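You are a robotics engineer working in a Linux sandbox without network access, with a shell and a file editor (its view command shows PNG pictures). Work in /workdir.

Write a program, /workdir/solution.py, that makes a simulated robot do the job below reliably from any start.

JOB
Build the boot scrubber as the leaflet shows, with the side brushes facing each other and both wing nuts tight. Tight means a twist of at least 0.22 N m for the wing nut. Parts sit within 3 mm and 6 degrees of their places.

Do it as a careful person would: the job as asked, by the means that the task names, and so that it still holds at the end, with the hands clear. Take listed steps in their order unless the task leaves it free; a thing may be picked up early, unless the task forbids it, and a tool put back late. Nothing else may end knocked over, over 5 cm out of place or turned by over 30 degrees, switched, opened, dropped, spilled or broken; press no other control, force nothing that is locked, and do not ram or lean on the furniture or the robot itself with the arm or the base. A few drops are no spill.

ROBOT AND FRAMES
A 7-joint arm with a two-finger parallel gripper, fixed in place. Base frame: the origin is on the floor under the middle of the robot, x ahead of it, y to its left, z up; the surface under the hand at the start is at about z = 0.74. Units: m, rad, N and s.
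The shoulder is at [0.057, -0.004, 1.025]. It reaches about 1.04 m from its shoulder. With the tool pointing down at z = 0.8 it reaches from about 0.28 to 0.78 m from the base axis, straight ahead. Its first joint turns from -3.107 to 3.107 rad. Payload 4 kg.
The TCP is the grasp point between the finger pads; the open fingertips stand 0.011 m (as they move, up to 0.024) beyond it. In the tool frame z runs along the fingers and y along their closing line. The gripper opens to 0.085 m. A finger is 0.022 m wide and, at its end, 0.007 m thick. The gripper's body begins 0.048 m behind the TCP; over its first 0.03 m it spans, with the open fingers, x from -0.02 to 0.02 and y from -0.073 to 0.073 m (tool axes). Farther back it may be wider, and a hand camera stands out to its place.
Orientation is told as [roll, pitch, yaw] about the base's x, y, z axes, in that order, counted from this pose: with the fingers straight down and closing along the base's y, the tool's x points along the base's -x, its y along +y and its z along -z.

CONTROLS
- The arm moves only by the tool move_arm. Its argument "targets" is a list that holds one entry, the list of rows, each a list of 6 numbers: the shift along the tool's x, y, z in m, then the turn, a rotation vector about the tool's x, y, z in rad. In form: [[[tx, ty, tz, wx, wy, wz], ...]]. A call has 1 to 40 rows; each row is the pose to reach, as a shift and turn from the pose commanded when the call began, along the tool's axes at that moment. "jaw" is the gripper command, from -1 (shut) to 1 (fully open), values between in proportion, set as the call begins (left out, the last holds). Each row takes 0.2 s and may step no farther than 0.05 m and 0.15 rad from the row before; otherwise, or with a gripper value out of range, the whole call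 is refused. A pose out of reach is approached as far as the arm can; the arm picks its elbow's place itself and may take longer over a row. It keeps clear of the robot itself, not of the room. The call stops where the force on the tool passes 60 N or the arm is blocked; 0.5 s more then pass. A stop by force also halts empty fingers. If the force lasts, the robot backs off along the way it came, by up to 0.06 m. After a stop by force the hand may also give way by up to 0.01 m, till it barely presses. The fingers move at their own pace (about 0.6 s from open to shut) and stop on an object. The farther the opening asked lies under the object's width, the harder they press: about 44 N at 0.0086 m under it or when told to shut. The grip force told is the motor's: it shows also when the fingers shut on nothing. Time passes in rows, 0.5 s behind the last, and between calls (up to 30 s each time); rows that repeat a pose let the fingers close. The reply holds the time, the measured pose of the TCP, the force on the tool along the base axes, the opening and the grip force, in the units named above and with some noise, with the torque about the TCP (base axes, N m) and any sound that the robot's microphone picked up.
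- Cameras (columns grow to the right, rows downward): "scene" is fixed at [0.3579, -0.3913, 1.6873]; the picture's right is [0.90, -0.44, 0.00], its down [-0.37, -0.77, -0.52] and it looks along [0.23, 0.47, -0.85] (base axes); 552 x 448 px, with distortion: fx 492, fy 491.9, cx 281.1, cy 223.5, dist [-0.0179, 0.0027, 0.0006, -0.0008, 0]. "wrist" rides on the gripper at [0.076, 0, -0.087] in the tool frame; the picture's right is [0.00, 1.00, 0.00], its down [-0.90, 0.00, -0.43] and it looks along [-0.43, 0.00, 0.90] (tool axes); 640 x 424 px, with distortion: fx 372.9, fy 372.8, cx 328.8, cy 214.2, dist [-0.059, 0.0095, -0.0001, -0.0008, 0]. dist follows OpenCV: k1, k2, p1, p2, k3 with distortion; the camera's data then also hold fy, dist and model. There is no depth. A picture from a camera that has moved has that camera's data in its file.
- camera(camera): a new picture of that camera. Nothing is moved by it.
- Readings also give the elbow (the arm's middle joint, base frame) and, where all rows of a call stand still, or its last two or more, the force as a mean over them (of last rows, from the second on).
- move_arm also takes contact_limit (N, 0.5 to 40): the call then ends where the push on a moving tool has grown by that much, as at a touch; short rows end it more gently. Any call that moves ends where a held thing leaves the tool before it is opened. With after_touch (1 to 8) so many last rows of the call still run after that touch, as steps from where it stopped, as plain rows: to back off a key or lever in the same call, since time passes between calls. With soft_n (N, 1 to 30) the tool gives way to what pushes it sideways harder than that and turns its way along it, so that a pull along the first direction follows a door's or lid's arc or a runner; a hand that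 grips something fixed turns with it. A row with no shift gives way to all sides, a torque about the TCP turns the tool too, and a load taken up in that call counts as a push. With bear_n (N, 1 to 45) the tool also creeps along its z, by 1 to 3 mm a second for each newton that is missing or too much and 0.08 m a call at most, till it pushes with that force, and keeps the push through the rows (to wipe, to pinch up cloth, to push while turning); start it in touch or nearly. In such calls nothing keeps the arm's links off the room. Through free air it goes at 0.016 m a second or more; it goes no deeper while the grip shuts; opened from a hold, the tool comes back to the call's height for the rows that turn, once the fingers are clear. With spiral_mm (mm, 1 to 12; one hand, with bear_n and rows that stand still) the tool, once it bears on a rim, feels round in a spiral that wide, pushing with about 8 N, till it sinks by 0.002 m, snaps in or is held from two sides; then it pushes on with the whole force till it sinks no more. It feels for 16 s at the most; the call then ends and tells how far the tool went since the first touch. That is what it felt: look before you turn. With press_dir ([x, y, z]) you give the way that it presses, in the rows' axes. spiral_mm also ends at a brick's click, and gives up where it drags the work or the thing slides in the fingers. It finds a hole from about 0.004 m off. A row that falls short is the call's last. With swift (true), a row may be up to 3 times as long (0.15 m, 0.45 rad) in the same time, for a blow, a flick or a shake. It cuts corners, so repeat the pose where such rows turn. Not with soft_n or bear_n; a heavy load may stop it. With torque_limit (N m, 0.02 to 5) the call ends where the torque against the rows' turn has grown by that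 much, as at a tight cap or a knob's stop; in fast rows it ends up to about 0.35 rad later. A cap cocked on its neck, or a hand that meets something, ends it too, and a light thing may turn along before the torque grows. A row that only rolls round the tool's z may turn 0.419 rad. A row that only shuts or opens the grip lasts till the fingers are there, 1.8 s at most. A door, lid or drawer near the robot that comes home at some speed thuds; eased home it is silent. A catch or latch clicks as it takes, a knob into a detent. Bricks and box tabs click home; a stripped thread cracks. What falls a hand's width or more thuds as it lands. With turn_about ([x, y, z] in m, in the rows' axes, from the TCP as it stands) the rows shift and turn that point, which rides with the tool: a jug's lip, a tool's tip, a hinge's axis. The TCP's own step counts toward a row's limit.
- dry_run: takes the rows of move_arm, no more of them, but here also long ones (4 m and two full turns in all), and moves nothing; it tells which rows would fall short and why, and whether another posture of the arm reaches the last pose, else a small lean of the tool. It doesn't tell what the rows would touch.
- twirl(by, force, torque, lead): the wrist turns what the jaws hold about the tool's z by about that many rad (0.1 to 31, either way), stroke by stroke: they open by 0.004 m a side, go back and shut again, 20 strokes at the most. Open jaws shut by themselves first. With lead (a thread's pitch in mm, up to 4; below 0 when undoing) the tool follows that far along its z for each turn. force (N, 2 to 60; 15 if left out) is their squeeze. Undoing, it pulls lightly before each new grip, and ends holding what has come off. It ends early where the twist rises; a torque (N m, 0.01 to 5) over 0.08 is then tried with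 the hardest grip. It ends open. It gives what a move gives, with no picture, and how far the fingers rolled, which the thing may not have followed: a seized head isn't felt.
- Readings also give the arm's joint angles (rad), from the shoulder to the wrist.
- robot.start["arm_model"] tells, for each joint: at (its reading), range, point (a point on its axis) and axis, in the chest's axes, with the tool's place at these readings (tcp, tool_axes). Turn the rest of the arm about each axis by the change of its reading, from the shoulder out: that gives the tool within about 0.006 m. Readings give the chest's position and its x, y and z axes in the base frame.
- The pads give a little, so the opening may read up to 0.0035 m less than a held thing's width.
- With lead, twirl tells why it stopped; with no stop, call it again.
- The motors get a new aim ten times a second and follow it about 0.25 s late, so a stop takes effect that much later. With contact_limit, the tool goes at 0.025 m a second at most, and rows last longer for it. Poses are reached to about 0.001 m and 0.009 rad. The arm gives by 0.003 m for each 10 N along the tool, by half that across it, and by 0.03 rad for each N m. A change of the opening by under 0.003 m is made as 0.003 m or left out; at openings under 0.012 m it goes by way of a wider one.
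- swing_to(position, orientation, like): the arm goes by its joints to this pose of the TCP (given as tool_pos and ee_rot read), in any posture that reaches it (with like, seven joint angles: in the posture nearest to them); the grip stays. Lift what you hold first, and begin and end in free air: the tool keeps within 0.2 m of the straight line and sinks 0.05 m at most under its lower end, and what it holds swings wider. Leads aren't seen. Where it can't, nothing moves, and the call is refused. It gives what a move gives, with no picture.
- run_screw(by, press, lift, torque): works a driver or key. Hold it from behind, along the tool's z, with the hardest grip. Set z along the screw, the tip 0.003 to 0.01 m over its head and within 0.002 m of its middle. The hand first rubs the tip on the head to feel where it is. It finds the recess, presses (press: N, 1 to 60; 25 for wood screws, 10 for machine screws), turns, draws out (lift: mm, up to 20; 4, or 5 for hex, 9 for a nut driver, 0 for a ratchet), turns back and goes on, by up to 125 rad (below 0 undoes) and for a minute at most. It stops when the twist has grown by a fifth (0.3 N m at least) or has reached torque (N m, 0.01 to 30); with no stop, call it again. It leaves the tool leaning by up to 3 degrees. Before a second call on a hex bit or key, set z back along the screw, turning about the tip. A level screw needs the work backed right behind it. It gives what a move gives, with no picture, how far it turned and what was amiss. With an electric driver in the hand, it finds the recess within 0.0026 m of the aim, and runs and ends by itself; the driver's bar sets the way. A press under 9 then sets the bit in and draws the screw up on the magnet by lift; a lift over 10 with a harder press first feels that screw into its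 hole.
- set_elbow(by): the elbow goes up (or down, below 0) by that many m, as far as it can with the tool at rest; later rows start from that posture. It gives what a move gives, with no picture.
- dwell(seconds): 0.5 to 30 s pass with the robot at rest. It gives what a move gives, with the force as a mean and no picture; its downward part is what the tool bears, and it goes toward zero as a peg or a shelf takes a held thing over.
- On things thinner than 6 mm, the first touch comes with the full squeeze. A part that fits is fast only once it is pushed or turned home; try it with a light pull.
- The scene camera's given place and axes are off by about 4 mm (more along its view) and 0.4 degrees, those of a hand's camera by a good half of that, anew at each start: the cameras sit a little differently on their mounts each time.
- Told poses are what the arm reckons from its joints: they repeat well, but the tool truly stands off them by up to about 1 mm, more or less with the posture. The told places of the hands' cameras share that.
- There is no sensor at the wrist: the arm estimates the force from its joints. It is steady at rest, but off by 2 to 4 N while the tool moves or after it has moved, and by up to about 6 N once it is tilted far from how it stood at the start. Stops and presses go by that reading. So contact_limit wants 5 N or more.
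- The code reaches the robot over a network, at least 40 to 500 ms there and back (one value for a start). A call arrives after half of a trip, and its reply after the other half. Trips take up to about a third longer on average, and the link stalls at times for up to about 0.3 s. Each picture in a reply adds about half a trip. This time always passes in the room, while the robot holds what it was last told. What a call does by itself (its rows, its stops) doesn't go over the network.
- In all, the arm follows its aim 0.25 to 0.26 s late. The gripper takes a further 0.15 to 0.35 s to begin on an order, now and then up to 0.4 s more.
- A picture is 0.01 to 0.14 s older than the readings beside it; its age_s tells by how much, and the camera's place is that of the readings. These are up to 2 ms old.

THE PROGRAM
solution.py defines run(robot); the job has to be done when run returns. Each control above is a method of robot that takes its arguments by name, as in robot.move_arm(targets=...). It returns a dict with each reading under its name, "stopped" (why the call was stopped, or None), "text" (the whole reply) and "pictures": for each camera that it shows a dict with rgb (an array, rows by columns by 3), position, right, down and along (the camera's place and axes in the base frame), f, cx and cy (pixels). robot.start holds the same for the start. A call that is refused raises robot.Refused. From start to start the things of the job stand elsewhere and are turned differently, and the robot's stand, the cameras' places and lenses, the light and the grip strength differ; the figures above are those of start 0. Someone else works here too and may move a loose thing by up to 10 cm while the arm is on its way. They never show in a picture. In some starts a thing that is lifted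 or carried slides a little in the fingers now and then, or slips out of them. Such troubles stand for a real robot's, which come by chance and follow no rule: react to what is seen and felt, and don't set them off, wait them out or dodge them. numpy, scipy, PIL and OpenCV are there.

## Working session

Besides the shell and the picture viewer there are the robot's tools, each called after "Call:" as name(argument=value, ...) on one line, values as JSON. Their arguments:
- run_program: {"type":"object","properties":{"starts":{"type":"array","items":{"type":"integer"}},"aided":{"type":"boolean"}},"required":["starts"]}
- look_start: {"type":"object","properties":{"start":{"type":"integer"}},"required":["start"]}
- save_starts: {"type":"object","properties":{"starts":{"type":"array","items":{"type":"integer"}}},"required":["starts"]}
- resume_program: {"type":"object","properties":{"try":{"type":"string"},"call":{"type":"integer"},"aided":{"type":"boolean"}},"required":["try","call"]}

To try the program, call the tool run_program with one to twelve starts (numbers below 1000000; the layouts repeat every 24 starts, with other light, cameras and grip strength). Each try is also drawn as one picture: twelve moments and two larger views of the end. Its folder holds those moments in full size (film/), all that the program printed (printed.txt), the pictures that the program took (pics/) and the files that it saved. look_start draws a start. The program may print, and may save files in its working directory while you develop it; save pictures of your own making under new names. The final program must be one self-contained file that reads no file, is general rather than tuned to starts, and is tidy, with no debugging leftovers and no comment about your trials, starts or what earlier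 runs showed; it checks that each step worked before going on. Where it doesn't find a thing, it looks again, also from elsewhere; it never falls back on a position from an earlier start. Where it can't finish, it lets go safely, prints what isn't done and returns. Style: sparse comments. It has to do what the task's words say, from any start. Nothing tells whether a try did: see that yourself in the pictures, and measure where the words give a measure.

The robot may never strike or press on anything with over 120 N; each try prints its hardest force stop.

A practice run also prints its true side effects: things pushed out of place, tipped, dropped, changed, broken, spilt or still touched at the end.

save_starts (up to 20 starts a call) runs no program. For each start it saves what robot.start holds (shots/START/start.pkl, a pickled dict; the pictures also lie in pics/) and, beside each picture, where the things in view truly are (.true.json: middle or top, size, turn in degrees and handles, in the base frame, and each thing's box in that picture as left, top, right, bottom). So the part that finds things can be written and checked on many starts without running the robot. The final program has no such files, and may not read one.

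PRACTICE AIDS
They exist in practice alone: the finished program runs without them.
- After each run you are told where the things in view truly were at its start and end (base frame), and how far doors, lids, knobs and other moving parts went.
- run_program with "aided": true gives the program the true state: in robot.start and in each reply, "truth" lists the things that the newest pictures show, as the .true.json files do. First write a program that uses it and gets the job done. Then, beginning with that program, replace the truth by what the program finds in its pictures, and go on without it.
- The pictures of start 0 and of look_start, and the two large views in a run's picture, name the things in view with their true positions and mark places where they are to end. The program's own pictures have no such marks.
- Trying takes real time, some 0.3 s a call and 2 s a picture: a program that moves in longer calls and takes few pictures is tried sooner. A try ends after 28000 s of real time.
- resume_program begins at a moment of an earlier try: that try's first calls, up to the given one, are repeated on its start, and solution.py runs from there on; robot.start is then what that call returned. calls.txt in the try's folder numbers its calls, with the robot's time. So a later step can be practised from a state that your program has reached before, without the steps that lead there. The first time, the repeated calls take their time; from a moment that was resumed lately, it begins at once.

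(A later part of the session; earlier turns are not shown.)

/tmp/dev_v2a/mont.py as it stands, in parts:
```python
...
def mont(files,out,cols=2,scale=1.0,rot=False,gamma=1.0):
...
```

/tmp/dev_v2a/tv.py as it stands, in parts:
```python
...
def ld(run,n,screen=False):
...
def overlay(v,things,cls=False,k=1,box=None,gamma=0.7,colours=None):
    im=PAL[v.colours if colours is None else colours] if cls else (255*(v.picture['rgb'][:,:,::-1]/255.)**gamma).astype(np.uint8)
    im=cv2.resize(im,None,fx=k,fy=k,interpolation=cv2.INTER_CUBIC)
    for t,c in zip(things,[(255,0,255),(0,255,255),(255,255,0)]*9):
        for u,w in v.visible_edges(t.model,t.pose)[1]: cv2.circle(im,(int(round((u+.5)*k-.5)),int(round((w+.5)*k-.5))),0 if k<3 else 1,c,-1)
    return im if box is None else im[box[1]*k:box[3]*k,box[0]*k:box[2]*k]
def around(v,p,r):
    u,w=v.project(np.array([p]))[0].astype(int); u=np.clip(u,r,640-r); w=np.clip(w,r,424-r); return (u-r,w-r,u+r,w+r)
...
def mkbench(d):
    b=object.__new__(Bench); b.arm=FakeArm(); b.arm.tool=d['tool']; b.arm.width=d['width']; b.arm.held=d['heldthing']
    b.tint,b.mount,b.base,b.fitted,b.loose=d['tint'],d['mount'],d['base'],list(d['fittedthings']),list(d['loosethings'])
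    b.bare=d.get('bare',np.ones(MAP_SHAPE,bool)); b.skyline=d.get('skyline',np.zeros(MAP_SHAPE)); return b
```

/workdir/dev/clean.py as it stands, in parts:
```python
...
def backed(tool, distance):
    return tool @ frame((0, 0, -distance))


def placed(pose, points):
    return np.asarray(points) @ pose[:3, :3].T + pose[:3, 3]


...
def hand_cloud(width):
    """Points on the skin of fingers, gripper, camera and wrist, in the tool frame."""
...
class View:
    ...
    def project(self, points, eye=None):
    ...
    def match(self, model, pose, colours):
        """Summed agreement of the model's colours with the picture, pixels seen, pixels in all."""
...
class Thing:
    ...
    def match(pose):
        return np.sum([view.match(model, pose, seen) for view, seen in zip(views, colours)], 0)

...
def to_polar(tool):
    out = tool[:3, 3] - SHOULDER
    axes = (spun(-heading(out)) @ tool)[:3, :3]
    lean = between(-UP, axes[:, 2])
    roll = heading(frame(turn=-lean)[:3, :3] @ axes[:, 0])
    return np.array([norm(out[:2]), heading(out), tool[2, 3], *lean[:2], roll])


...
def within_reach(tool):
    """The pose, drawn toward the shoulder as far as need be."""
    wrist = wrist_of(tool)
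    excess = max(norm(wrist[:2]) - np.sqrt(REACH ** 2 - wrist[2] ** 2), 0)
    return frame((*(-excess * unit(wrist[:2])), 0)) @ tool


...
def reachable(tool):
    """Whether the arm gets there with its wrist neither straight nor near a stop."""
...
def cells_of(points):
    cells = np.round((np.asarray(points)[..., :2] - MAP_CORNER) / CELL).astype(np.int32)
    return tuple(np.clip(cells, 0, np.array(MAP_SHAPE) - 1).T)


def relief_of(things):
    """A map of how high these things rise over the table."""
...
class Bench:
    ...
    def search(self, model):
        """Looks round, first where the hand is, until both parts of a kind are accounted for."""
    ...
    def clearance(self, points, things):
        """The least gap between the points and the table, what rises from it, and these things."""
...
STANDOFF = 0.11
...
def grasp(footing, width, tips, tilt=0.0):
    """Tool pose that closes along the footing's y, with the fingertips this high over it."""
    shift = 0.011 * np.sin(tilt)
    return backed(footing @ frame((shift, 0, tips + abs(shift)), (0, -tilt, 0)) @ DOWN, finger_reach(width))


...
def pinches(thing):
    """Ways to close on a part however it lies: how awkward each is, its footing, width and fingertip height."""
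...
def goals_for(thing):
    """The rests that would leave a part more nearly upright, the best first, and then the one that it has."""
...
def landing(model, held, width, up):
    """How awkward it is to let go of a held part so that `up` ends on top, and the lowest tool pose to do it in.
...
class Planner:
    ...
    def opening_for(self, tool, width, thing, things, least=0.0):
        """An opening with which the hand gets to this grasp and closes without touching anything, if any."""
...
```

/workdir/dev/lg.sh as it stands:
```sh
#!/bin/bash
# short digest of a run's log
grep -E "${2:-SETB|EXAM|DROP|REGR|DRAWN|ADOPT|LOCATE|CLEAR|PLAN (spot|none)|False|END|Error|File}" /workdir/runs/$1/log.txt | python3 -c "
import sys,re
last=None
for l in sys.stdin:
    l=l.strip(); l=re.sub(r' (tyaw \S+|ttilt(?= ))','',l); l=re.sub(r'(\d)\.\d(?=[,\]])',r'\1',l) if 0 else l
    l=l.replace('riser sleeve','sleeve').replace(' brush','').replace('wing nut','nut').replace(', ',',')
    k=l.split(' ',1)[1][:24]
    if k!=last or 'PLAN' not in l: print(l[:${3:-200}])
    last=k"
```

```bash
cd /workdir; grep -E "^\[(43[4-9]|45[2-6]|64[2-9]|65[0-5])\]" runs/017_start3/log.txt | cut -c1-230 | head -14; echo; grep -E "^\[(64[2-9]|65[0-5]|67[2-6])\]" runs/017_start22/log.txt | cut -c1-230; dev/lg.sh 017_start22 'SETB|DROP|PLAN|END' 200 | grep -n "nut" | head -20
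```

```text
[434]    . move 29 {'jaw': 1.0} p [474.1, 514.2, 950.1] r [0.277, 0.248, -1.633] F [-1.0, -0.5, 0.8] Mz -0.14 w 0.0847 0.0 q [0.382, -0.202, 0.843, 0.693]
[435]    . move 27 {'jaw': 1.0} p [518.1, 603.9, 867.8] r [-0.003, -0.448, 0.531] F [-1.1, 0.0, 1.0] Mz -0.26 w 0.0847 0.1 q [-0.065, 0.354, 0.81, 2.473]
[436]   look 104 t 977
[436] PLAN spot [0.6, 0.94, 0.77, -0.79, 0.02, 1.55] wing nut [569.9, 621.3, 749.4] yaw 30.1 tilt 90.3 m0x err [0.4, 0.8, 0.3] tyaw 30.0 ttilt 90 polar [0.8, 0.9, 0.77, -0.17, -0.42, 2.77] w 21.2 open 0.047 0.2s
[437]    . move 1 {'jaw': 0.11} p [525.3, 608.1, 849.6] r [-0.005, -0.448, 0.531] F [-1.6, -1.4, 1.0] Mz -0.08 w 0.0466 0.0 q [-0.063, 0.36, 0.796, 2.471]
[438]    . move 5 {'contact_limit': 12} p [559.6, 627.0, 768.9] r [-0.005, -0.448, 0.531] F [-1.8, -0.6, 1.0] Mz 0.01 w 0.0466 0.2 q [-0.073, 0.372, 0.768, 2.494]
[439]    . move 1 {'jaw': -1.0} p [560.0, 627.2, 770.0] r [-0.005, -0.45, 0.531] F [-0.9, -0.3, 2.7] Mz -0.1 w 0.0118 29.7 q [-0.073, 0.372, 0.766, 2.492]
[439] SETBACK the fingers did not close on what they should have
[452]    . move 24 {'jaw': 1.0} p [492.9, 590.2, 852.2] r [0.016, 0.7, -2.555] F [-1.8, -1.9, 0.1] Mz 0.05 w 0.0851 0.1 q [0.564, -0.291, 0.237, -0.309]
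[453]   look 109 t 1022
[453] PLAN spot [0.59, 0.9, 0.76, 0.91, -0.5, 1.07] wing nut [566.0, 623.4, 749.3] yaw 32.6 tilt 90.8 m0x err [0.0, 0.6, 0.1] tyaw 33.0 ttilt 90 polar [0.8, 0.91, 0.77, -0.24, -0.66, -0.33] w 21.3 open 0.047 0.3s
[454]    . move 2 {'jaw': 0.11} p [503.6, 597.2, 837.4] r [0.016, 0.7, -2.557] F [-0.7, -0.7, 0.9] Mz -0.01 w 0.0474 0.0 q [0.545, -0.297, 0.232, -0.307]
[455]    . move 5 {'contact_limit': 12} p [553.2, 627.8, 767.6] r [0.016, 0.7, -2.557] F [-1.5, -0.9, 1.6] Mz -0.17 w 0.0474 0.0 q [0.501, -0.311, 0.246, -0.314]
[456]    . move 1 {'jaw': -1.0} p [553.2, 628.3, 768.6] r [0.014, 0.701, -2.557] F [-0.9, 0.0, 3.7] Mz -0.22 w 0.0118 30.1 q [0.499, -0.311, 0.246, -0.312]

[642]    . move 24 {'jaw': 1.0} p [475.8, -242.5, 879.9] r [-0.002, -0.002, 2.7] F [1.2, -1.1, -0.4] Mz 0.15 w 0.0853 0.0 q [0.286, -0.195, 0.946, 0.26]
[643]   look 162 t 1480
[643] PLAN spot [0.48, -0.53, 0.77, 0.32, -0.18, 1.06] wing nut [481.4, -232.3, 749.9] yaw -25.2 tilt 90.3 m0x err [-0.3, -0.3, 0.9] tyaw -25.0 ttilt 90 polar [0.48, -0.53, 0.77, 0.0, 0.0, 0.08] w 21.2 open 0.047 0.7s
[644]    . move 1 {'jaw': 0.11} p [476.4, -242.7, 860.7] r [-0.002, 0.0, 2.698] F [0.9, 0.2, 0.0] Mz 0.16 w 0.0472 0.1 q [0.279, -0.206, 0.895, 0.267]
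[645]    . move 5 {'contact_limit': 12} p [477.2, -241.8, 770.6] r [-0.002, -0.002, 2.698] F [2.1, -1.4, 0.0] Mz 0.19 w 0.0472 0.0 q [0.227, -0.255, 0.675, 0.305]
[646]    . move 1 {'jaw': -1.0} p [477.1, -241.8, 770.5] r [-0.002, 0.0, 2.698] F [2.1, -1.3, 0.1] Mz 0.19 w 0.02 30.7 q [0.227, -0.257, 0.675, 0.307]
[647]    . move 13  p [470.0, -242.1, 823.9] r [0.001, 0.368, -2.618] F [1.7, -1.0, -0.2] Mz 0.06 w 0.02 30.9 q [-0.358, -0.262, 0.532, 1.475]
[648]    . move 3 {'contact_limit': 7} p [470.2, -241.7, 769.8] r [0.002, 0.373, -2.611] F [0.1, 0.3, 1.8] Mz 0.18 w 0.02 30.8 q [-0.375, -0.251, 0.394, 1.52]
[649]    . move 1 {'jaw': -0.2} p [470.2, -241.4, 768.5] r [0.002, 0.373, -2.611] F [0.6, -0.1, -0.2] Mz 0.19 w 0.0335 0.1 q [-0.375, -0.251, 0.391, 1.52]
[650]    . move 3  p [451.1, -253.3, 824.4] r [0.004, 0.373, -2.611] F [-1.2, 0.1, -0.4] Mz -0.06 w 0.034 0.0 q [-0.36, -0.283, 0.541, 1.55]
[651]    . move 17 {'jaw': 1.0} p [476.6, -209.7, 886.7] r [0.0, -0.002, -1.663] F [1.8, -1.6, -0.3] Mz 0.12 w 0.0853 0.1 q [-0.396, 0.264, 0.948, 1.714]
[652]   look 163 t 1501
[653]    . move 21 {'jaw': 1.0} p [502.5, -250.8, 885.6] r [-0.007, -0.002, 2.621] F [0.7, -1.6, 0.4] Mz 0.13 w 0.0853 0.0 q [0.079, -0.063, 0.998, 0.052]
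[654]   look 164 t 1505
[655]    . move 21 {'jaw': 1.0} p [454.7, -257.1, 886.7] r [-0.002, 0.002, 0.625] F [1.8, 0.9, 0.3] Mz 0.05 w 0.0853 0.1 q [0.56, -0.361, 0.979, -1.614]
[672]    . move 21 {'jaw': 1.0} p [477.5, -243.2, 880.7] r [-0.04, 0.001, 2.64] F [2.0, -0.6, 0.3] Mz 0.28 w 0.0853 0.1 q [0.028, -0.068, 0.935, 0.101]
[673]   look 170 t 1556
[673] PLAN spot [0.48, -0.51, 0.77, -0.32, -0.18, -1.06] wing nut [475.2, -248.1, 750.1] yaw -27.7 tilt 87.9 m0x err [0.5, 0.5, 1.5] tyaw 154.0 ttilt 90 polar [0.48, -0.52, 0.77, 0.04, 0.0, 0.02] w 21.2 open 0.047 0.8s
[674]    . move 2 {'jaw': 0.11} p [478.0, -242.4, 860.6] r [-0.039, 0.003, 2.64] F [2.6, 1.8, -0.5] Mz 0.08 w 0.0472 0.0 q [0.026, -0.072, 0.881, 0.103]
[675]    . move 5 {'contact_limit': 12} p [479.5, -239.4, 770.3] r [-0.04, 0.001, 2.64] F [0.6, 0.3, 0.1] Mz 0.24 w 0.0472 0.0 q [0.017, -0.086, 0.656, 0.115]
[676]    . move 1 {'jaw': -1.0} p [479.9, -239.5, 772.3] r [-0.031, 0.0, 2.642] F [1.8, 0.0, 4.1] Mz 0.01 w 0.012 31.0 q [0.026, -0.08, 0.667, 0.106]
[676] SETBACK the fingers did not close on what they should have
29:[236] PLAN seat nut [505.7,-97.8,740.0] yaw 44.6 tilt 0.0 m18 err [-0.3,0.2,0.0] 0 polar [0.46,-0.22,0.77,0.0,0.0,0.99] w 19.0 open 0.045 0.0s
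30:[238] PLAN seat nut [505.9,-98.0,740.0] yaw -123.3 tilt 0.0 m24 err [-0.1,0.0,0.0] 0 polar [0.46,-0.22,0.77,0.0,0.0,1.21] w 19.0 open 0.045 0.0s
31:[244] DROP nut [0.47,-0.12,0.84,-0.85,-0.48,1.23]
32:[245] SETBACK the nut slipped out of the fingers
33:[258] PLAN seat nut [516.4,457.8,740.0] yaw -32.1 tilt 0.0 m26 err [-0.6,0.8,0.0] 0 polar [0.65,0.79,0.77,0.0,0.0,-1.35] w 19.0 open 0.045 0.0s
34:[260] PLAN seat nut [516.5,457.5,740.0] yaw 147.1 tilt 0.0 m34 err [-0.5,0.5,0.0] 0 polar [0.65,0.79,0.77,0.0,0.0,-1.36] w 19.0 open 0.045 0.0s
35:[339] PLAN spot [0.43,-0.34,0.77,0.0,0.34,0.0] nut [436.6,-152.3,750.3] yaw 159.3 tilt 93.1 m2365x err [-0.3,-0.1,0.7] 90 polar [0.41,-0.36,0.77,-0.05,0.0,-0.02] w 21.2 open 0.047 0.3s
36:[354] PLAN spot [0.42,-0.39,0.76,1.01,0.05,1.62] nut [449.1,-148.2,750.5] yaw -20.2 tilt 92.1 m3091x err [0.0,0.1,1.1] 90 polar [0.41,-0.32,0.77,-0.43,-0.12,1.12] w 43.0 open 0.085 0.1s
38:[371] PLAN spot [0.44,-0.34,0.77,0.0,0.62,0.0] nut [444.9,-149.1,750.6] yaw -132.9 tilt 92.4 m2260x err [-0.3,0.3,1.1] 90 polar [0.4,-0.32,0.77,-1.01,-0.36,-0.91] w 43.0 open 0.085 0.1s
40:[388] PLAN spot [0.42,-0.43,0.77,0.0,-0.12,0.0] nut [443.5,-160.6,750.0] yaw 158.7 tilt 92.0 m1968x err [0.4,0.2,0.7] 90 polar [0.42,-0.42,0.77,0.02,0.25,0.04] w 20.8 open 0.047 0.5s
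41:[419] PLAN spot [0.42,-0.45,0.77,0.32,-0.18,1.06] nut [450.1,-168.5,749.6] yaw 151.4 tilt 89.1 m2498x err [-0.1,-0.1,0.8] 90 polar [0.42,-0.43,0.77,-0.02,0.0,-0.06] w 20.8 open 0.047 0.6s
42:[434] PLAN spot [0.42,-0.43,0.77,0.0,0.09,0.0] nut [433.2,-167.4,750.5] yaw 33.0 tilt 91.4 m3356x err [0.3,0.4,1.3] 90 polar [0.42,-0.44,0.77,0.23,-0.11,1.02] w 20.8 open 0.047 0.5s
43:[450] PLAN spot [0.43,-0.43,0.77,0.0,0.35,0.0] nut [442.7,-165.0,750.5] yaw -21.0 tilt 93.0 m3149x err [0.0,0.7,0.9] 90 polar [0.42,-0.43,0.77,0.05,0.0,0.09] w 20.8 open 0.047 0.4s
45:[481] PLAN spot [0.43,-0.43,0.77,0.0,0.59,0.0] nut [445.0,-169.3,750.0] yaw -23.9 tilt 92.4 m2626x err [-0.3,0.6,0.6] 90 polar [0.42,-0.44,0.77,0.03,0.25,0.04] w 20.8 open 0.047 0.4s
47:[497] PLAN spot [0.43,-0.43,0.77,0.0,0.6,0.0] nut [446.0,-174.0,750.4] yaw -22.4 tilt 92.3 m2649x err [0.0,0.7,1.0] 90 polar [0.43,-0.45,0.78,0.02,0.25,0.08] w 20.7 open 0.047 0.4s
49:[514] PLAN spot [0.43,-0.43,0.77,0.0,0.34,0.0] nut [446.2,-177.9,750.2] yaw 157.6 tilt 91.6 m2654x err [0.1,0.9,0.9] 90 polar [0.43,-0.46,0.77,0.03,0.0,0.08] w 21.2 open 0.047 0.5s
51:[530] PLAN spot [0.43,-0.43,0.77,0.0,0.34,0.0] nut [449.4,-182.6,750.2] yaw 159.5 tilt 91.5 m2685x err [-0.3,0.1,0.9] 90 polar [0.43,-0.46,0.77,0.03,0.0,0.12] w 21.2 open 0.047 0.5s
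53:[546] PLAN spot [0.49,-0.43,0.77,0.0,0.08,0.0] nut [452.0,-188.3,749.9] yaw 159.6 tilt 90.4 m2659x err [0.2,0.4,0.8] 90 polar [0.43,-0.47,0.78,0.04,-0.25,0.12] w 21.2 open 0.047 0.5s
55:[563] PLAN spot [0.49,-0.52,0.77,0.0,0.59,0.0] nut [451.0,-192.2,749.8] yaw 159.9 tilt 90.9 m2699x err [0.3,0.4,0.7] 90 polar [0.44,-0.48,0.77,-0.02,0.25,0.14] w 21.3 open 0.047 0.5s
57:[580] PLAN spot [0.48,-0.52,0.77,0.0,0.09,0.0] nut [452.3,-196.9,750.3] yaw 159.2 tilt 91.7 m2744x err [-0.5,0.8,1.0] 90 polar [0.44,-0.49,0.77,0.06,-0.24,0.13] w 21.2 open 0.047 0.5s
```

```bash
cd /workdir; for f in runs/01[67]_*/log.txt; do python3 - $f <<'E'
import sys,re
L=[l for l in open(sys.argv[1]) if re.search('PLAN|EXAM|SETB',l)]
for i,l in enumerate(L):
    if 'PLAN spot' in l and 'wing nut' in l and not re.search(r' w 2[01]\.',l) and (i+1==len(L) or 'PLAN' not in L[i+1]):
        m=re.search(r'^(\S+) PLAN spot (\[.*?\]).*tilt (\S+) m.*polar (\[.*?\]) (w \S+ open \S+)',l)
        n=L[i+1]; k=re.search(r'ttilt (\d+)',n)
        print(sys.argv[1].split('/')[1],m[1],'tilt',m[3],'g',m[4],'s',m[2],m[5],'->',k[1] if k else n[:70].strip())
E
done; grep -E "^\[(35[4-9]|36[0-3]|37[1-9]|380)\]" runs/017_start22/log.txt | cut -c1-200
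```

```text
017_start22 [357] tilt 92.1 g [0.41, -0.32, 0.77, -0.43, -0.12, 1.12] s [0.42, -0.39, 0.76, 1.01, 0.05, 1.62] w 43.0 open 0.085 -> [360] SETBACK the fingers did not close on what they should have
017_start22 [374] tilt 92.4 g [0.4, -0.32, 0.77, -1.01, -0.36, -0.91] s [0.44, -0.34, 0.77, 0.0, 0.62, 0.0] w 43.0 open 0.085 -> [377] SETBACK the fingers did not close on what they should have
017_start23 [437] tilt 0.0 g [0.73, 0.36, 0.77, 0.24, -0.08, 1.23] s [0.6, 0.47, 0.77, 0.0, -0.25, 0.0] w 19.0 open 0.045 -> [444] SETBACK the wing nut slipped out of the fingers
017_start7 [394] tilt 0.0 g [0.24, 0.27, 0.77, -0.23, 0.09, 1.19] s [0.36, -0.16, 0.77, 0.0, 0.25, 0.0] w 19.0 open 0.037 -> [399] SETBACK the wing nut slipped out of the fingers
[354]   look 79 t 778
[354] EXAMINE [456.0, -140.1, 749.3] [[0.72, 0.7, 1.0]] ['wing nut [449.1, -148.2, 750.5] yaw -20.2 tilt 92.1 m3091x err [0.0, 0.1, 1.1] tyaw 159.0 ttilt 90'] 3s
[354] PLAN spot [0.42, -0.39, 0.76, 1.01, 0.05, 1.62] wing nut [449.1, -148.2, 750.5] yaw -20.2 tilt 92.1 m3091x err [0.0, 0.1, 1.1] tyaw 159.0 ttilt 90 polar [0.41, -0.32, 0.77, -0.43, -0.12, 1.12] w
[355]    . move 27 {'jaw': 1.0} p [452.2, -96.9, 950.0] r [0.344, -0.105, -2.958] F [-0.5, -0.6, -2.6] Mz 0.02 w 0.0853 0.1 q [0.07, 0.389, 1.038, -0.023]
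[356]    . move 10 {'jaw': 1.0} p [453.8, -81.4, 870.0] r [0.304, -0.332, -2.393] F [-0.2, -0.1, -2.5] Mz 0.01 w 0.0853 0.1 q [-0.007, 0.593, 0.867, 0.244]
[357]   look 80 t 789
[357] PLAN spot [0.42, -0.39, 0.76, 1.01, 0.05, 1.62] wing nut [449.1, -148.2, 750.5] yaw -20.2 tilt 92.1 m0x err [0.0, 0.1, 1.1] tyaw 159.0 ttilt 90 polar [0.41, -0.32, 0.77, -0.43, -0.12, 1.12] w 43
[358]    . move 1 {'jaw': 1.0} p [453.6, -89.1, 852.5] r [0.304, -0.33, -2.391] F [1.1, -0.5, -1.5] Mz -0.06 w 0.0853 0.1 q [0.009, 0.62, 0.81, 0.223]
[359]    . move 5 {'contact_limit': 12} p [451.3, -128.5, 770.8] r [0.304, -0.33, -2.393] F [1.4, -1.2, -0.4] Mz -0.2 w 0.0853 0.2 q [0.113, 0.756, 0.553, 0.117]
[360]    . move 1 {'jaw': -1.0} p [451.5, -128.4, 772.0] r [0.304, -0.33, -2.393] F [1.4, -2.2, 1.8] Mz -0.14 w 0.0124 31.0 q [0.113, 0.756, 0.555, 0.117]
[360] SETBACK the fingers did not close on what they should have
[361]    . move 1 {'jaw': -0.38} p [451.7, -128.0, 772.4] r [0.304, -0.33, -2.393] F [1.6, -0.5, 2.5] Mz -0.32 w 0.0264 0.0 q [0.112, 0.754, 0.557, 0.119]
[362]    . move 2  p [452.1, -111.0, 807.7] r [0.304, -0.33, -2.391] F [1.4, -1.7, -3.2] Mz -0.06 w 0.0264 0.1 q [0.063, 0.693, 0.665, 0.166]
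[363]    . move 8  p [451.9, -111.4, 950.4] r [0.304, -0.328, -2.393] F [0.0, -0.8, -3.8] Mz -0.15 w 0.0264 0.1 q [-0.026, 0.529, 1.044, 0.447]
[371]   look 84 t 818
[371] EXAMINE [435.4, -147.2, 760.0] [[0.69, 0.62, 1.0]] ['wing nut [444.9, -149.1, 750.6] yaw -132.9 tilt 92.4 m2511x err [-0.3, 0.3, 1.1] tyaw -133.0 ttilt 90'] 2s
[371] SEARCHED wing nut ['wing nut [444.9, -149.1, 750.6] yaw -132.9 tilt 92.4 m2260x err [-0.3, 0.3, 1.1] tyaw -133.0 ttilt 90']
[371] PLAN spot [0.44, -0.34, 0.77, 0.0, 0.62, 0.0] wing nut [444.9, -149.1, 750.6] yaw -132.9 tilt 92.4 m2260x err [-0.3, 0.3, 1.1] tyaw -133.0 ttilt 90 polar [0.4, -0.32, 0.77, -1.01, -0.36, -0.91] 
[372]    . move 24 {'jaw': 1.0} p [435.9, -40.5, 950.5] r [0.724, 0.67, 2.52] F [1.9, -1.4, -2.3] Mz -0.25 w 0.0848 0.0 q [0.112, 0.768, 1.328, -1.803]
[373]    . move 10 {'jaw': 1.0} p [434.0, -30.4, 819.1] r [0.524, 0.991, 2.194] F [0.5, -0.4, -3.1] Mz -0.24 w 0.0848 0.1 q [0.195, 0.796, 1.147, -2.445]
[374]   look 85 t 829
[374] PLAN spot [0.44, -0.34, 0.77, 0.0, 0.62, 0.0] wing nut [444.9, -149.1, 750.6] yaw -132.9 tilt 92.4 m0x err [-0.3, 0.3, 1.1] tyaw -133.0 ttilt 90 polar [0.4, -0.32, 0.77, -1.01, -0.36, -0.91] w 4
[375]    . move 1 {'jaw': 1.0} p [434.6, -47.5, 809.9] r [0.52, 0.991, 2.192] F [1.0, 0.2, -3.1] Mz -0.14 w 0.0848 0.1 q [0.215, 0.826, 1.094, -2.464]
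[376]    . move 5 {'contact_limit': 12} p [435.9, -126.6, 767.5] r [0.52, 0.991, 2.19] F [1.4, -0.3, -2.7] Mz -0.34 w 0.0848 0.0 q [0.304, 0.995, 0.88, -2.581]
[377]    . move 1 {'jaw': -1.0} p [435.9, -126.4, 767.5] r [0.52, 0.99, 2.19] F [1.2, -1.0, -2.3] Mz -0.2 w 0.0 24.9 q [0.304, 0.993, 0.88, -2.58]
[377] SETBACK the fingers did not close on what they should have
[378]    . move 1 {'jaw': -0.67} p [435.9, -126.4, 767.6] r [0.518, 0.99, 2.19] F [1.2, -1.0, -2.3] Mz -0.21 w 0.014 0.0 q [0.304, 0.993, 0.88, -2.58]
[379]    . move 3  p [435.4, -90.6, 786.3] r [0.517, 0.988, 2.189] F [2.2, -0.9, -1.8] Mz -0.52 w 0.014 0.0 q [0.264, 0.911, 0.97, -2.522]
[380]    . move 9  p [435.2, -91.3, 950.3] r [0.518, 0.988, 2.189] F [0.9, -0.2, -2.9] Mz -0.36 w 0.014 0.1 q [0.272, 0.871, 1.236, -2.218]
```

```bash
cd /workdir/dev; cat > t10.py <<'E'
from tv import *
run,n=sys.argv[1],int(sys.argv[2])
v,d=ld(run,n); b=mkbench(d); b.skyline=b.skyline.astype(float); p=Planner(b)
for t in b.loose: print(t.model.name,np.round(t.middle,3),np.round(t.pose[2,:3],2),t.examined)
t=[t for t in b.loose if t.model.name.startswith(sys.argv[3])][-1]
for up in goals_for(t):
  print('up',up)
  for (awk,foot,w,tips) in pinches(t):
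    o=''
    for tilt in (0, 0.25, -0.25, 0.5, -0.45, 0.7, 0.85, 1.0):
        tool=grasp(foot,w,tips,tilt); held=inv(tool)@t.pose
        bother,rel=landing(t.model,held,w,up)
        o+=' '+('-' if rel is None else 'r' if not reachable(tool) else 'R' if not reachable(within_reach(backed(tool,STANDOFF))) else 'o' if not p.opening_for(tool,w,t,b.things) else '%.1f'%bother)
    print(' w %.0f tips %.1f roll %.1f'%(w*1e3,tips*1e3,to_polar(grasp(foot,w,tips))[5]),o)
E
python3 t10.py 017_start22 80 wing; python3 t10.py 017_start22 162 wing | head -20
```

```text
wing nut [ 0.453 -0.138  0.75 ] [ 0.3  -0.95 -0.04] True
up [0. 0. 1.]
 w 43 tips 6.4 roll -1.6  - r - r - r r r
 w 43 tips 6.5 roll -1.6  - r - r - r r r
 w 43 tips 3.0 roll -1.6  - - - r - r r r
 w 43 tips 6.4 roll 1.5  r - r - o - - -
 w 43 tips 6.5 roll 1.5  r - r - o - - -
 w 43 tips 3.0 roll 1.5  r - r - o - - -
 w 21 tips 10.0 roll -0.0  - - - - - - - -
 w 21 tips 6.5 roll -0.0  - - - - - - - -
 w 21 tips 3.0 roll -0.0  - - - - - - - -
 w 21 tips 6.0 roll -0.0  - - - - - - - -
 w 21 tips 10.0 roll 3.1  - - - - - - - -
 w 21 tips 6.5 roll 3.1  - - - - - - - -
 w 21 tips 3.0 roll 3.1  - - - - - - - -
 w 21 tips 6.0 roll 3.1  - - - - - - - -
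up [-0. -1. -0.]
 w 43 tips 6.4 roll -1.6  r r r r r r r r
 w 43 tips 6.5 roll -1.6  r r r r r r r r
 w 43 tips 3.0 roll -1.6  r r r r r r r r
 w 43 tips 6.4 roll 1.5  r r r r o r r r
 w 43 tips 6.5 roll 1.5  r r r r o r r r
 w 43 tips 3.0 roll 1.5  r r r r o r r r
 w 21 tips 10.0 roll -0.0  0.2 r 0.3 r 0.4 r r r
 w 21 tips 6.5 roll -0.0  0.2 r 0.3 r 0.4 r r r
 w 21 tips 3.0 roll -0.0  0.3 r 0.4 r 0.4 r r r
 w 21 tips 6.0 roll -0.0  0.2 r 0.3 r 0.4 r r r
 w 21 tips 10.0 roll 3.1  r r r r r r r r
 w 21 tips 6.5 roll 3.1  r r r r r r r r
 w 21 tips 3.0 roll 3.1  r r r r r r r r
 w 21 tips 6.0 roll 3.1  r r r r r r r r
wing nut [ 0.477 -0.242  0.75 ] [-0.36  0.93 -0.  ] True
up [0. 0. 1.]
 w 43 tips 6.1 roll -1.5  o - o - o - - -
 w 43 tips 6.5 roll -1.5  o - o - o - - -
 w 43 tips 3.0 roll -1.5  o - o - o - - -
 w 43 tips 6.1 roll 1.7  - o - o - o o R
 w 43 tips 6.5 roll 1.7  - o - o - o o R
 w 43 tips 3.0 roll 1.7  - o - o - o o R
 w 21 tips 5.9 roll -3.1  - - - - - - - -
 w 21 tips 10.0 roll -3.1  - - - - - - - -
 w 21 tips 6.5 roll -3.1  - - - - - - - -
 w 21 tips 3.0 roll -3.1  - - - - - - - -
 w 21 tips 5.9 roll 0.1  - - - - - - - -
 w 21 tips 10.0 roll 0.1  - - - - - - - -
 w 21 tips 6.5 roll 0.1  - - - - - - - -
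 w 21 tips 3.0 roll 0.1  - - - - - - - -
up [0. 1. 0.]
 w 43 tips 6.1 roll -1.5  o o o o o o o o
 w 43 tips 6.5 roll -1.5  o o o o o o o o
 w 43 tips 3.0 roll -1.5  o o o o o o o o
```

```bash
cd /workdir/dev; cat >> t10.py <<'E'
awk,foot,w,tips=next(iter(pinches(t))); tool=grasp(foot,w,tips,0)
print(foot.round(3),w,tips)
for op in (w,w+0.026):
    pts=placed(tool,hand_cloud(round(op,3))); print(op,b.clearance(pts,[]),[round(b.clearance(pts,[x]),4) for x in b.things], b.skyline[cells_of(pts)].max())
im=np.uint8(np.clip(b.skyline*800,0,255)); im=cv2.merge([im,np.uint8(relief_of(b.things)*2000),np.uint8(b.bare*60)])
cv2.imwrite('/workdir/v/a.png',cv2.resize(im[::-1,::-1],None,fx=2,fy=2,interpolation=cv2.INTER_NEAREST))
E
python3 t10.py 017_start22 162 wing | tail -7
```

```text
 w 21 tips 3.0 roll 0.1  0.4 0.5 0.1 r 0.0 r r r
[[-0.426  0.843  0.328  0.472]
 [-0.905 -0.397 -0.154 -0.244]
 [ 0.    -0.362  0.932  0.741]
 [ 0.     0.     0.     1.   ]] 0.043000000000000003 0.00605598771410411
0.043000000000000003 -0.001047975146536542 [np.float64(-0.001), np.float64(-0.001)] 0.0
0.069 -0.0006409002441061266 [np.float64(-0.0006), np.float64(-0.0006)] 0.0
```

View /workdir/v/a.png

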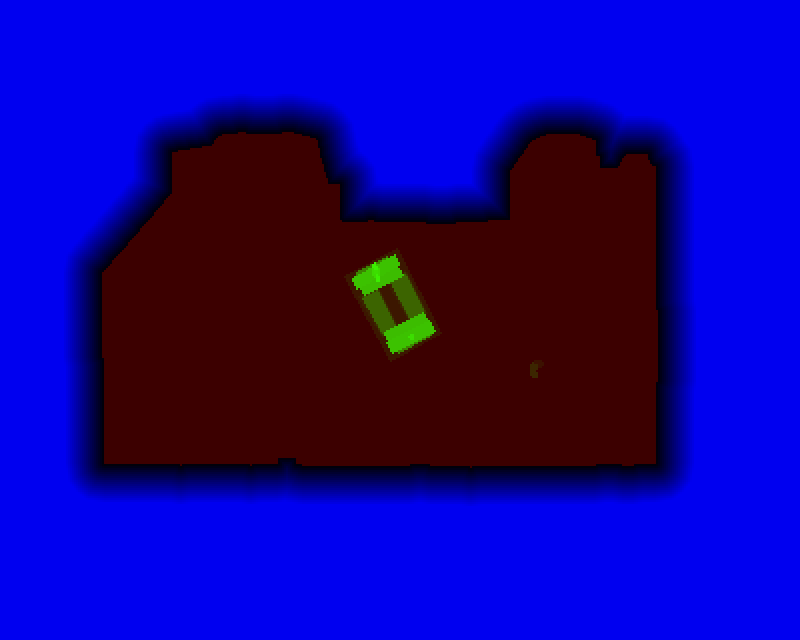

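```bash
cd /workdir; for s in 4 9 5 1 23; do echo "== $s"; dev/lg.sh 017_start$s 'SETB|EXAM|DROP|PLAN none|END' 190 | awk '!s[substr($0,index($0," "),40)]++' | tail -7; ls runs/017_start$s/v*.pkl | wc -l; done
```

```text
== 4
[764] EXAMINE [973.3,34.9,760.0] [[0.42,0.54,1.0]] [] 3s
[770] EXAMINE [897.1,33.2,760.0] [[0.29,0.39,0.87]] [] 3s
[778] EXAMINE [703.7,68.6,760.0] [[0.46,0.99,0.87]] ['sleeve [656.5,108.6,763.7] yaw 32.0 tilt 88.3 m5944x err [-0.5,0.1,2.3] 90'] 2s
[778] PLAN none 1.1s
[778] SETBACK no part can be grasped
[796] PLAN none 1.0s
[803] END 2343 s real 1963 s sim
332
== 9
[114] SETBACK the sleeve slipped out of the fingers
[125] EXAMINE [592.0,277.0,760.0] [[0.69,0.95,0.77]] ['side [454.1,81.3,740.5] yaw -106.7 tilt 0.0 m16486x err [0.6,0.7,1.0] 0','sleeve [592.6,276.8,751.6] yaw 95.7 tilt 0.0 m4100x err [-0.4
[125] PLAN none 1.5s
[125] SETBACK no part can be grasped
[128] PLAN none 1.6s
[149] PLAN none 1.4s
[165] END 550 s real 362 s sim
38
== 5
[82] EXAMINE [472.8,251.5,760.0] [[0.58,0.83,1.0]] ['side [465.5,82.6,741.3] yaw -62.1 tilt 0.0 m23046x err [-2.1,0.0,1.8] 0','sole [475.0,257.7,732.7] yaw 92.8 tilt 0.0 m26977x err [0.0,-1.
[91] DROP sole [0.6,0.2,0.92,-0.07,-0.48,1.36]
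[103] EXAMINE [815.5,111.0,760.0] [[0.58,0.82,1.0]] ['side [465.5,82.6,741.3] yaw -62.1 tilt 0.0 m18667x err [-2.1,0.0,1.8] 0','sole [826.5,127.6,740.8] yaw 83.7 tilt 0.0 m27468x err [-1.5,0
[103] PLAN none 0.6s
[103] SETBACK no part can be grasped
[115] PLAN none 0.7s
[137] END 440 s real 279 s sim
32
== 1
[300] DROP nut [0.49,0.53,0.83,-0.08,-0.1,-0.42]
[312] EXAMINE [494.8,202.1,760.0] [[0.71,0.65,1.0]] ['nut [491.3,211.7,749.5] yaw 54.6 tilt 84.4 m2633x err [0.5,-0.2,0.5] 84'] 3s
[312] PLAN none 0.9s
[312] SETBACK no part can be grasped
[318] PLAN none 1.0s
[342] PLAN none 0.8s
[349] END 1261 s real 727 s sim
70
== 23
[873] EXAMINE [956.8,-438.3,760.0] [[0.18,0.97,1.0]] [] 2s
[909] EXAMINE [846.2,34.0,760.0] [[0.34,0.88,1.0]] [] 3s
[919] EXAMINE [957.7,-437.5,760.0] [[0.17,0.97,1.0]] [] 3s
[952] EXAMINE [846.1,33.1,760.0] [[0.33,0.89,1.0]] [] 2s
[958] EXAMINE [838.7,67.6,760.0] [[0.3,0.84,1.0]] [] 3s
[968] EXAMINE [953.0,-447.5,760.0] [[0.15,0.94,1.0]] [] 3s
[994] END 2697 s real 2380 s sim
355
```

```bash
cd /workdir/dev; cat > t11.py <<'E'
from tv import *
import re,glob
ims=[]
for run in sys.argv[1:]:
    run,_,n=run.partition(':')
    if not n:
        n=0
        for l in open(f'/workdir/runs/{run}/log.txt'):
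            m=re.search(r'look (\d+)',l)
            if m: k=int(m[1])
            if 'PLAN none' in l: n=k-1; break
    v,d=ld(run,int(n)); print(run,n); im=overlay(v,[]); cv2.putText(im,run,(4,16),0,.6,(0,255,255),1); ims.append(im)
mont(ims,'/workdir/v/a.png',2,0.85)
E
python3 t11.py 017_start4 017_start9 017_start5 017_start1; grep -E "DROP|SETB|PLAN s" ../runs/017_start23/log.txt | cut -c1-170 | tail -22 | head -9
```

```text
017_start4 331
017_start9 37
017_start5 31
017_start1 69
[313] PLAN seat side brush [523.8, 366.0, 740.5] yaw -9.9 tilt 0.0 m0x err [-0.3, 0.2, 1.0] tyaw 80.0 ttilt 0 polar [0.58, 0.65, 0.78, 0.0, 0.0, 2.32] w 52.0 open 0.078 0
[325] PLAN seat wing nut [463.0, 204.4, 740.0] yaw 112.3 tilt 0.0 m32 err [0.0, -0.6, 0.0] tyaw -68.0 ttilt 0 polar [0.45, 0.47, 0.77, 0.0, 0.0, 1.49] w 19.0 open 0.045 0
[327] PLAN seat wing nut [461.9, 205.2, 740.0] yaw -67.3 tilt 0.0 m33 err [-1.1, 0.2, 0.0] tyaw -68.0 ttilt 0 polar [0.45, 0.47, 0.77, 0.0, 0.0, 1.49] w 19.0 open 0.045 0
[330] SETBACK the fingers did not close on what they should have
[353] PLAN seat wing nut [404.7, 256.9, 740.6] yaw 103.1 tilt 0.0 m1398x err [-0.3, -0.1, 0.6] tyaw -76.0 ttilt 0 polar [0.43, 0.64, 0.77, 0.0, 0.0, 1.16] w 19.0 open 0.0
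[355] PLAN seat wing nut [404.7, 256.9, 740.6] yaw 103.1 tilt 0.0 m0x err [-0.3, -0.1, 0.6] tyaw -76.0 ttilt 0 polar [0.43, 0.64, 0.77, 0.0, 0.0, 1.16] w 19.0 open 0.045 
[435] PLAN spot [0.6, 0.47, 0.77, 0.0, -0.25, 0.0] wing nut [744.3, 261.7, 740.0] yaw 91.0 tilt 0.0 m13 err [-0.7, -0.3, 0.0] tyaw -89.0 ttilt 0 polar [0.73, 0.36, 0.77, 
[437] PLAN spot [0.6, 0.47, 0.77, 0.0, -0.25, 0.0] wing nut [744.9, 262.1, 740.0] yaw 91.2 tilt 0.0 m35 err [-0.1, 0.1, 0.0] tyaw -89.0 ttilt 0 polar [0.73, 0.36, 0.77, 0
[443] DROP wing nut [0.73, 0.36, 0.85, 0.12, -0.25, 1.23]
```

View /workdir/v/a.png

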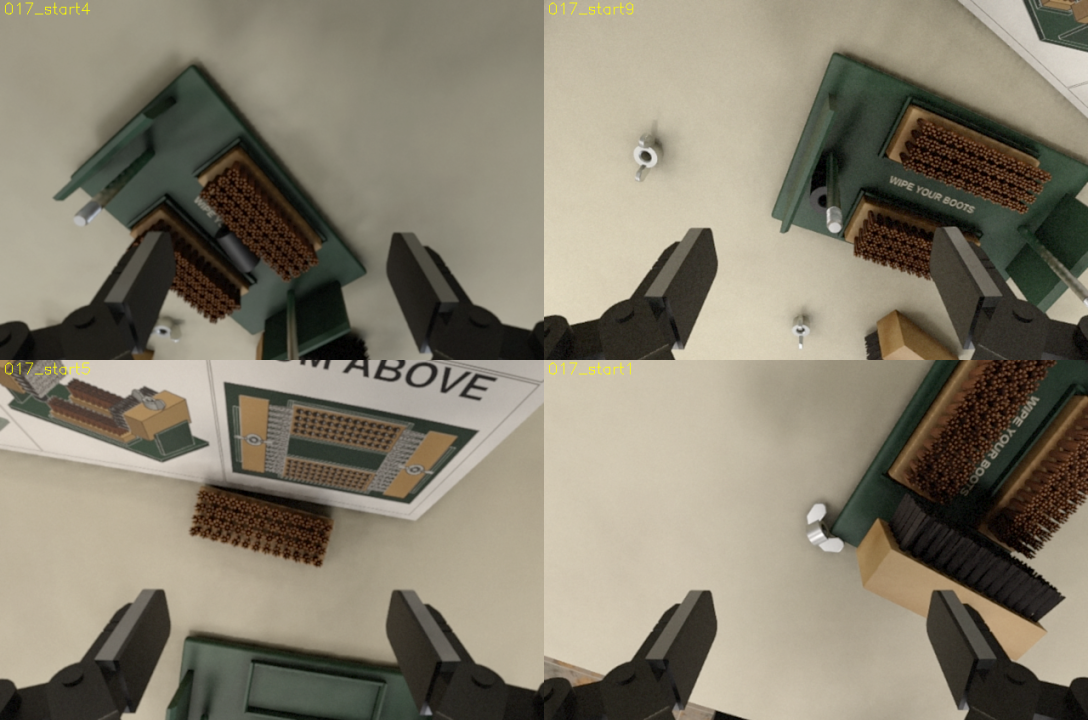

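```bash
cd /workdir/dev; grep -E "DROP|SETB|EXAM" ../runs/017_start4/log.txt | cut -c1-100 | sed -n '1,200p' | awk '/DROP riser/{c++} c>=1' | head -40 | tr -d ' ' | cut -c1-75| paste - - ; grep -E "look" ../runs/017_start23/log.txt | awk -F'[][]' '$2>444 && $2<480' | tr '\n' ' '; grep -E "EXAM" ../runs/017_start23/log.txt | cut -c1-70 | tr -d ' '| head -12 | paste - - -
```

```text
[174]DROPrisersleeve[0.66,0.26,0.94,0.81,-0.66,0.5]	[175]SETBACKtherisersleeveslippedoutofthefingers
[186]EXAMINE[635.1,98.4,760.0][[0.27,0.99,0.99]][]2s	[192]EXAMINE[683.0,48.9,760.0][[0.39,0.95,0.92]][]2s
[198]EXAMINE[659.7,120.5,760.0][[0.32,0.99,0.98]][]2s	[204]EXAMINE[716.9,80.7,760.0][[0.41,0.97,0.94]][]2s
[212]EXAMINE[536.2,37.7,760.0][[0.17,0.68,0.56]][]2s	[218]EXAMINE[522.9,-12.2,760.0][[0.21,0.8,0.3]][]2s
[226]EXAMINE[939.9,42.1,760.0][[0.29,0.3,0.63]][]3s	[232]EXAMINE[979.4,31.9,760.0][[0.51,0.54,1.0]][]3s
[238]EXAMINE[904.0,32.5,760.0][[0.23,0.37,0.91]][]3s	[250]EXAMINE[474.8,233.6,760.0][[0.22,0.89,0.24]][]2s
[256]EXAMINE[596.9,13.5,760.0][[0.17,0.88,0.54]][]2s	[272]SETBACKarisersleeveisnowheretobeseen
[283]EXAMINE[636.2,98.5,760.0][[0.31,0.99,0.98]][]2s	[289]EXAMINE[536.9,36.9,760.0][[0.19,0.8,0.54]][]2s
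[295]EXAMINE[661.9,122.5,760.0][[0.22,0.98,0.99]][]2s	[301]EXAMINE[526.2,-6.1,760.0][[0.21,0.92,0.33]][]2s
[311]EXAMINE[944.7,42.7,760.0][[0.27,0.35,0.83]][]2s	[317]EXAMINE[984.6,32.6,760.0][[0.37,0.51,1.0]][]3s
[323]EXAMINE[907.6,34.6,760.0][[0.27,0.38,0.92]][]2s	[331]EXAMINE[722.8,85.8,760.0][[0.27,0.98,0.95]][]2s
[337]EXAMINE[693.7,58.6,760.0][[0.33,0.97,0.94]][]2s	[347]EXAMINE[476.5,240.9,760.0][[0.21,0.82,0.25]][]2s
[353]EXAMINE[596.2,15.9,760.0][[0.18,1.0,0.42]][]2s	[368]EXAMINE[677.6,39.1,760.0][[0.31,0.95,0.94]][]2s
[380]EXAMINE[599.0,41.2,760.0][[0.32,0.98,0.99]][]2s	[382]SETBACKarisersleeveisnowheretobeseen
[393]EXAMINE[636.5,96.9,760.0][[0.3,0.98,0.99]][]2s	[399]EXAMINE[536.7,36.4,760.0][[0.19,0.64,0.48]][]2s
[405]EXAMINE[662.9,123.7,760.0][[0.36,0.98,0.98]][]2s	[411]EXAMINE[527.0,-5.2,760.0][[0.31,0.74,0.25]][]2s
[419]EXAMINE[741.8,211.5,760.0][[0.06,-0.26,0.07]][]2s	[428]EXAMINE[941.0,42.3,760.0][[0.31,0.38,0.94]][]2s
[434]EXAMINE[980.6,32.1,760.0][[0.36,0.55,1.0]][]2s	[440]EXAMINE[904.8,32.6,760.0][[0.32,0.37,0.86]][]3s
[448]EXAMINE[696.6,60.9,760.0][[0.37,0.96,0.94]][]2s	[454]EXAMINE[725.4,89.2,760.0][[0.36,0.97,0.96]][]2s
[464]EXAMINE[477.6,243.1,760.0][[0.3,0.71,0.24]][]2s	[470]EXAMINE[597.1,15.8,760.0][[0.35,0.97,0.95]][]2s
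[449]   look 104 t 1084 [451]   look 105 t 1088 [453]   look 106 t 1091 [455]   look 107 t 1097 [457]   look 108 t 1105 [459]   look 109 t 1113 [461]   look 110 t 1122 [463]   look 111 t 1126 [465]   look 112 t 1129 [467]   look 113 t 1132 [469]   look 114 t 1135 [471]   look 115 t 1139 [473]   look 116 t 1144 [475]   look 117 t 1148 [477]   look 118 t 1151 [28]EXAMINE[416.5,86.1,760.0][[0.83,0.9,1.0]]['sidebrush[404	[60]EXAMINE[705.4,-110.8,760.0][[0.72,0.9,1.0]]['sidebrush[4	[78]EXAMINE[605.4,-250.1,778.6][[0.72,0.85,1.0]]['sidebrush[
[94]EXAMINE[528.6,-268.3,775.8][[0.75,0.89,1.0]]['sidebrush[	[109]EXAMINE[502.6,-309.3,771.4][[0.59,0.76,1.0]]['sidebrush	[130]EXAMINE[530.0,-272.3,760.0][[0.6,0.77,1.0]]['sidebrush[
[159]EXAMINE[636.9,168.1,760.0][[0.65,0.9,0.86]]['sidebrush[	[201]EXAMINE[651.9,-103.6,760.0][[0.78,0.96,1.0]]['sidebrush	[218]EXAMINE[641.3,-148.4,757.7][[0.87,0.85,1.0]]['sidebrush
[249]EXAMINE[496.6,20.3,760.0][[0.85,0.87,1.0]]['sidebrush[4	[270]EXAMINE[639.9,-176.0,760.0][[0.8,0.88,1.0]]['sidebrush[	[310]EXAMINE[534.9,353.9,760.0][[0.85,0.87,1.0]]['sidebrush[
```

```bash
cd /workdir/dev; cat > t12.py <<'E'
from tv import *
ims=[]
def crop(run,n,p,r=60,k=2):
    v,d=ld(run,n); bx=around(v,p,r)
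    return [overlay(v,[],k=k,box=bx),overlay(v,[],cls=True,k=k,box=bx)]
import re
for n in range(104,125):
    v,d=ld('017_start23',n); u,w=v.project(np.array([[.844,.256,.754]]))[0]
    if 20<u<620 and 10<w<300 and len(ims)<4: ims+=crop('017_start23',n,[.844,.256,.754]); print(n)
k=[int(re.search(r'look (\d+)',l)[1]) for l in open('../runs/017_start4/log.txt') if re.match(r'\[(179|182|184|186)\]   look',l) or re.match(r'\[(17[6-9]|18\d)\]   look',l)]
print(k)
for n in k[:4]: ims+=crop('017_start4',n,[.6565,.1086,.762])
mont(ims,'/workdir/v/a.png',4)
E
python3 t12.py
```

```text
104
110
[46, 47, 48, 49, 50]
```

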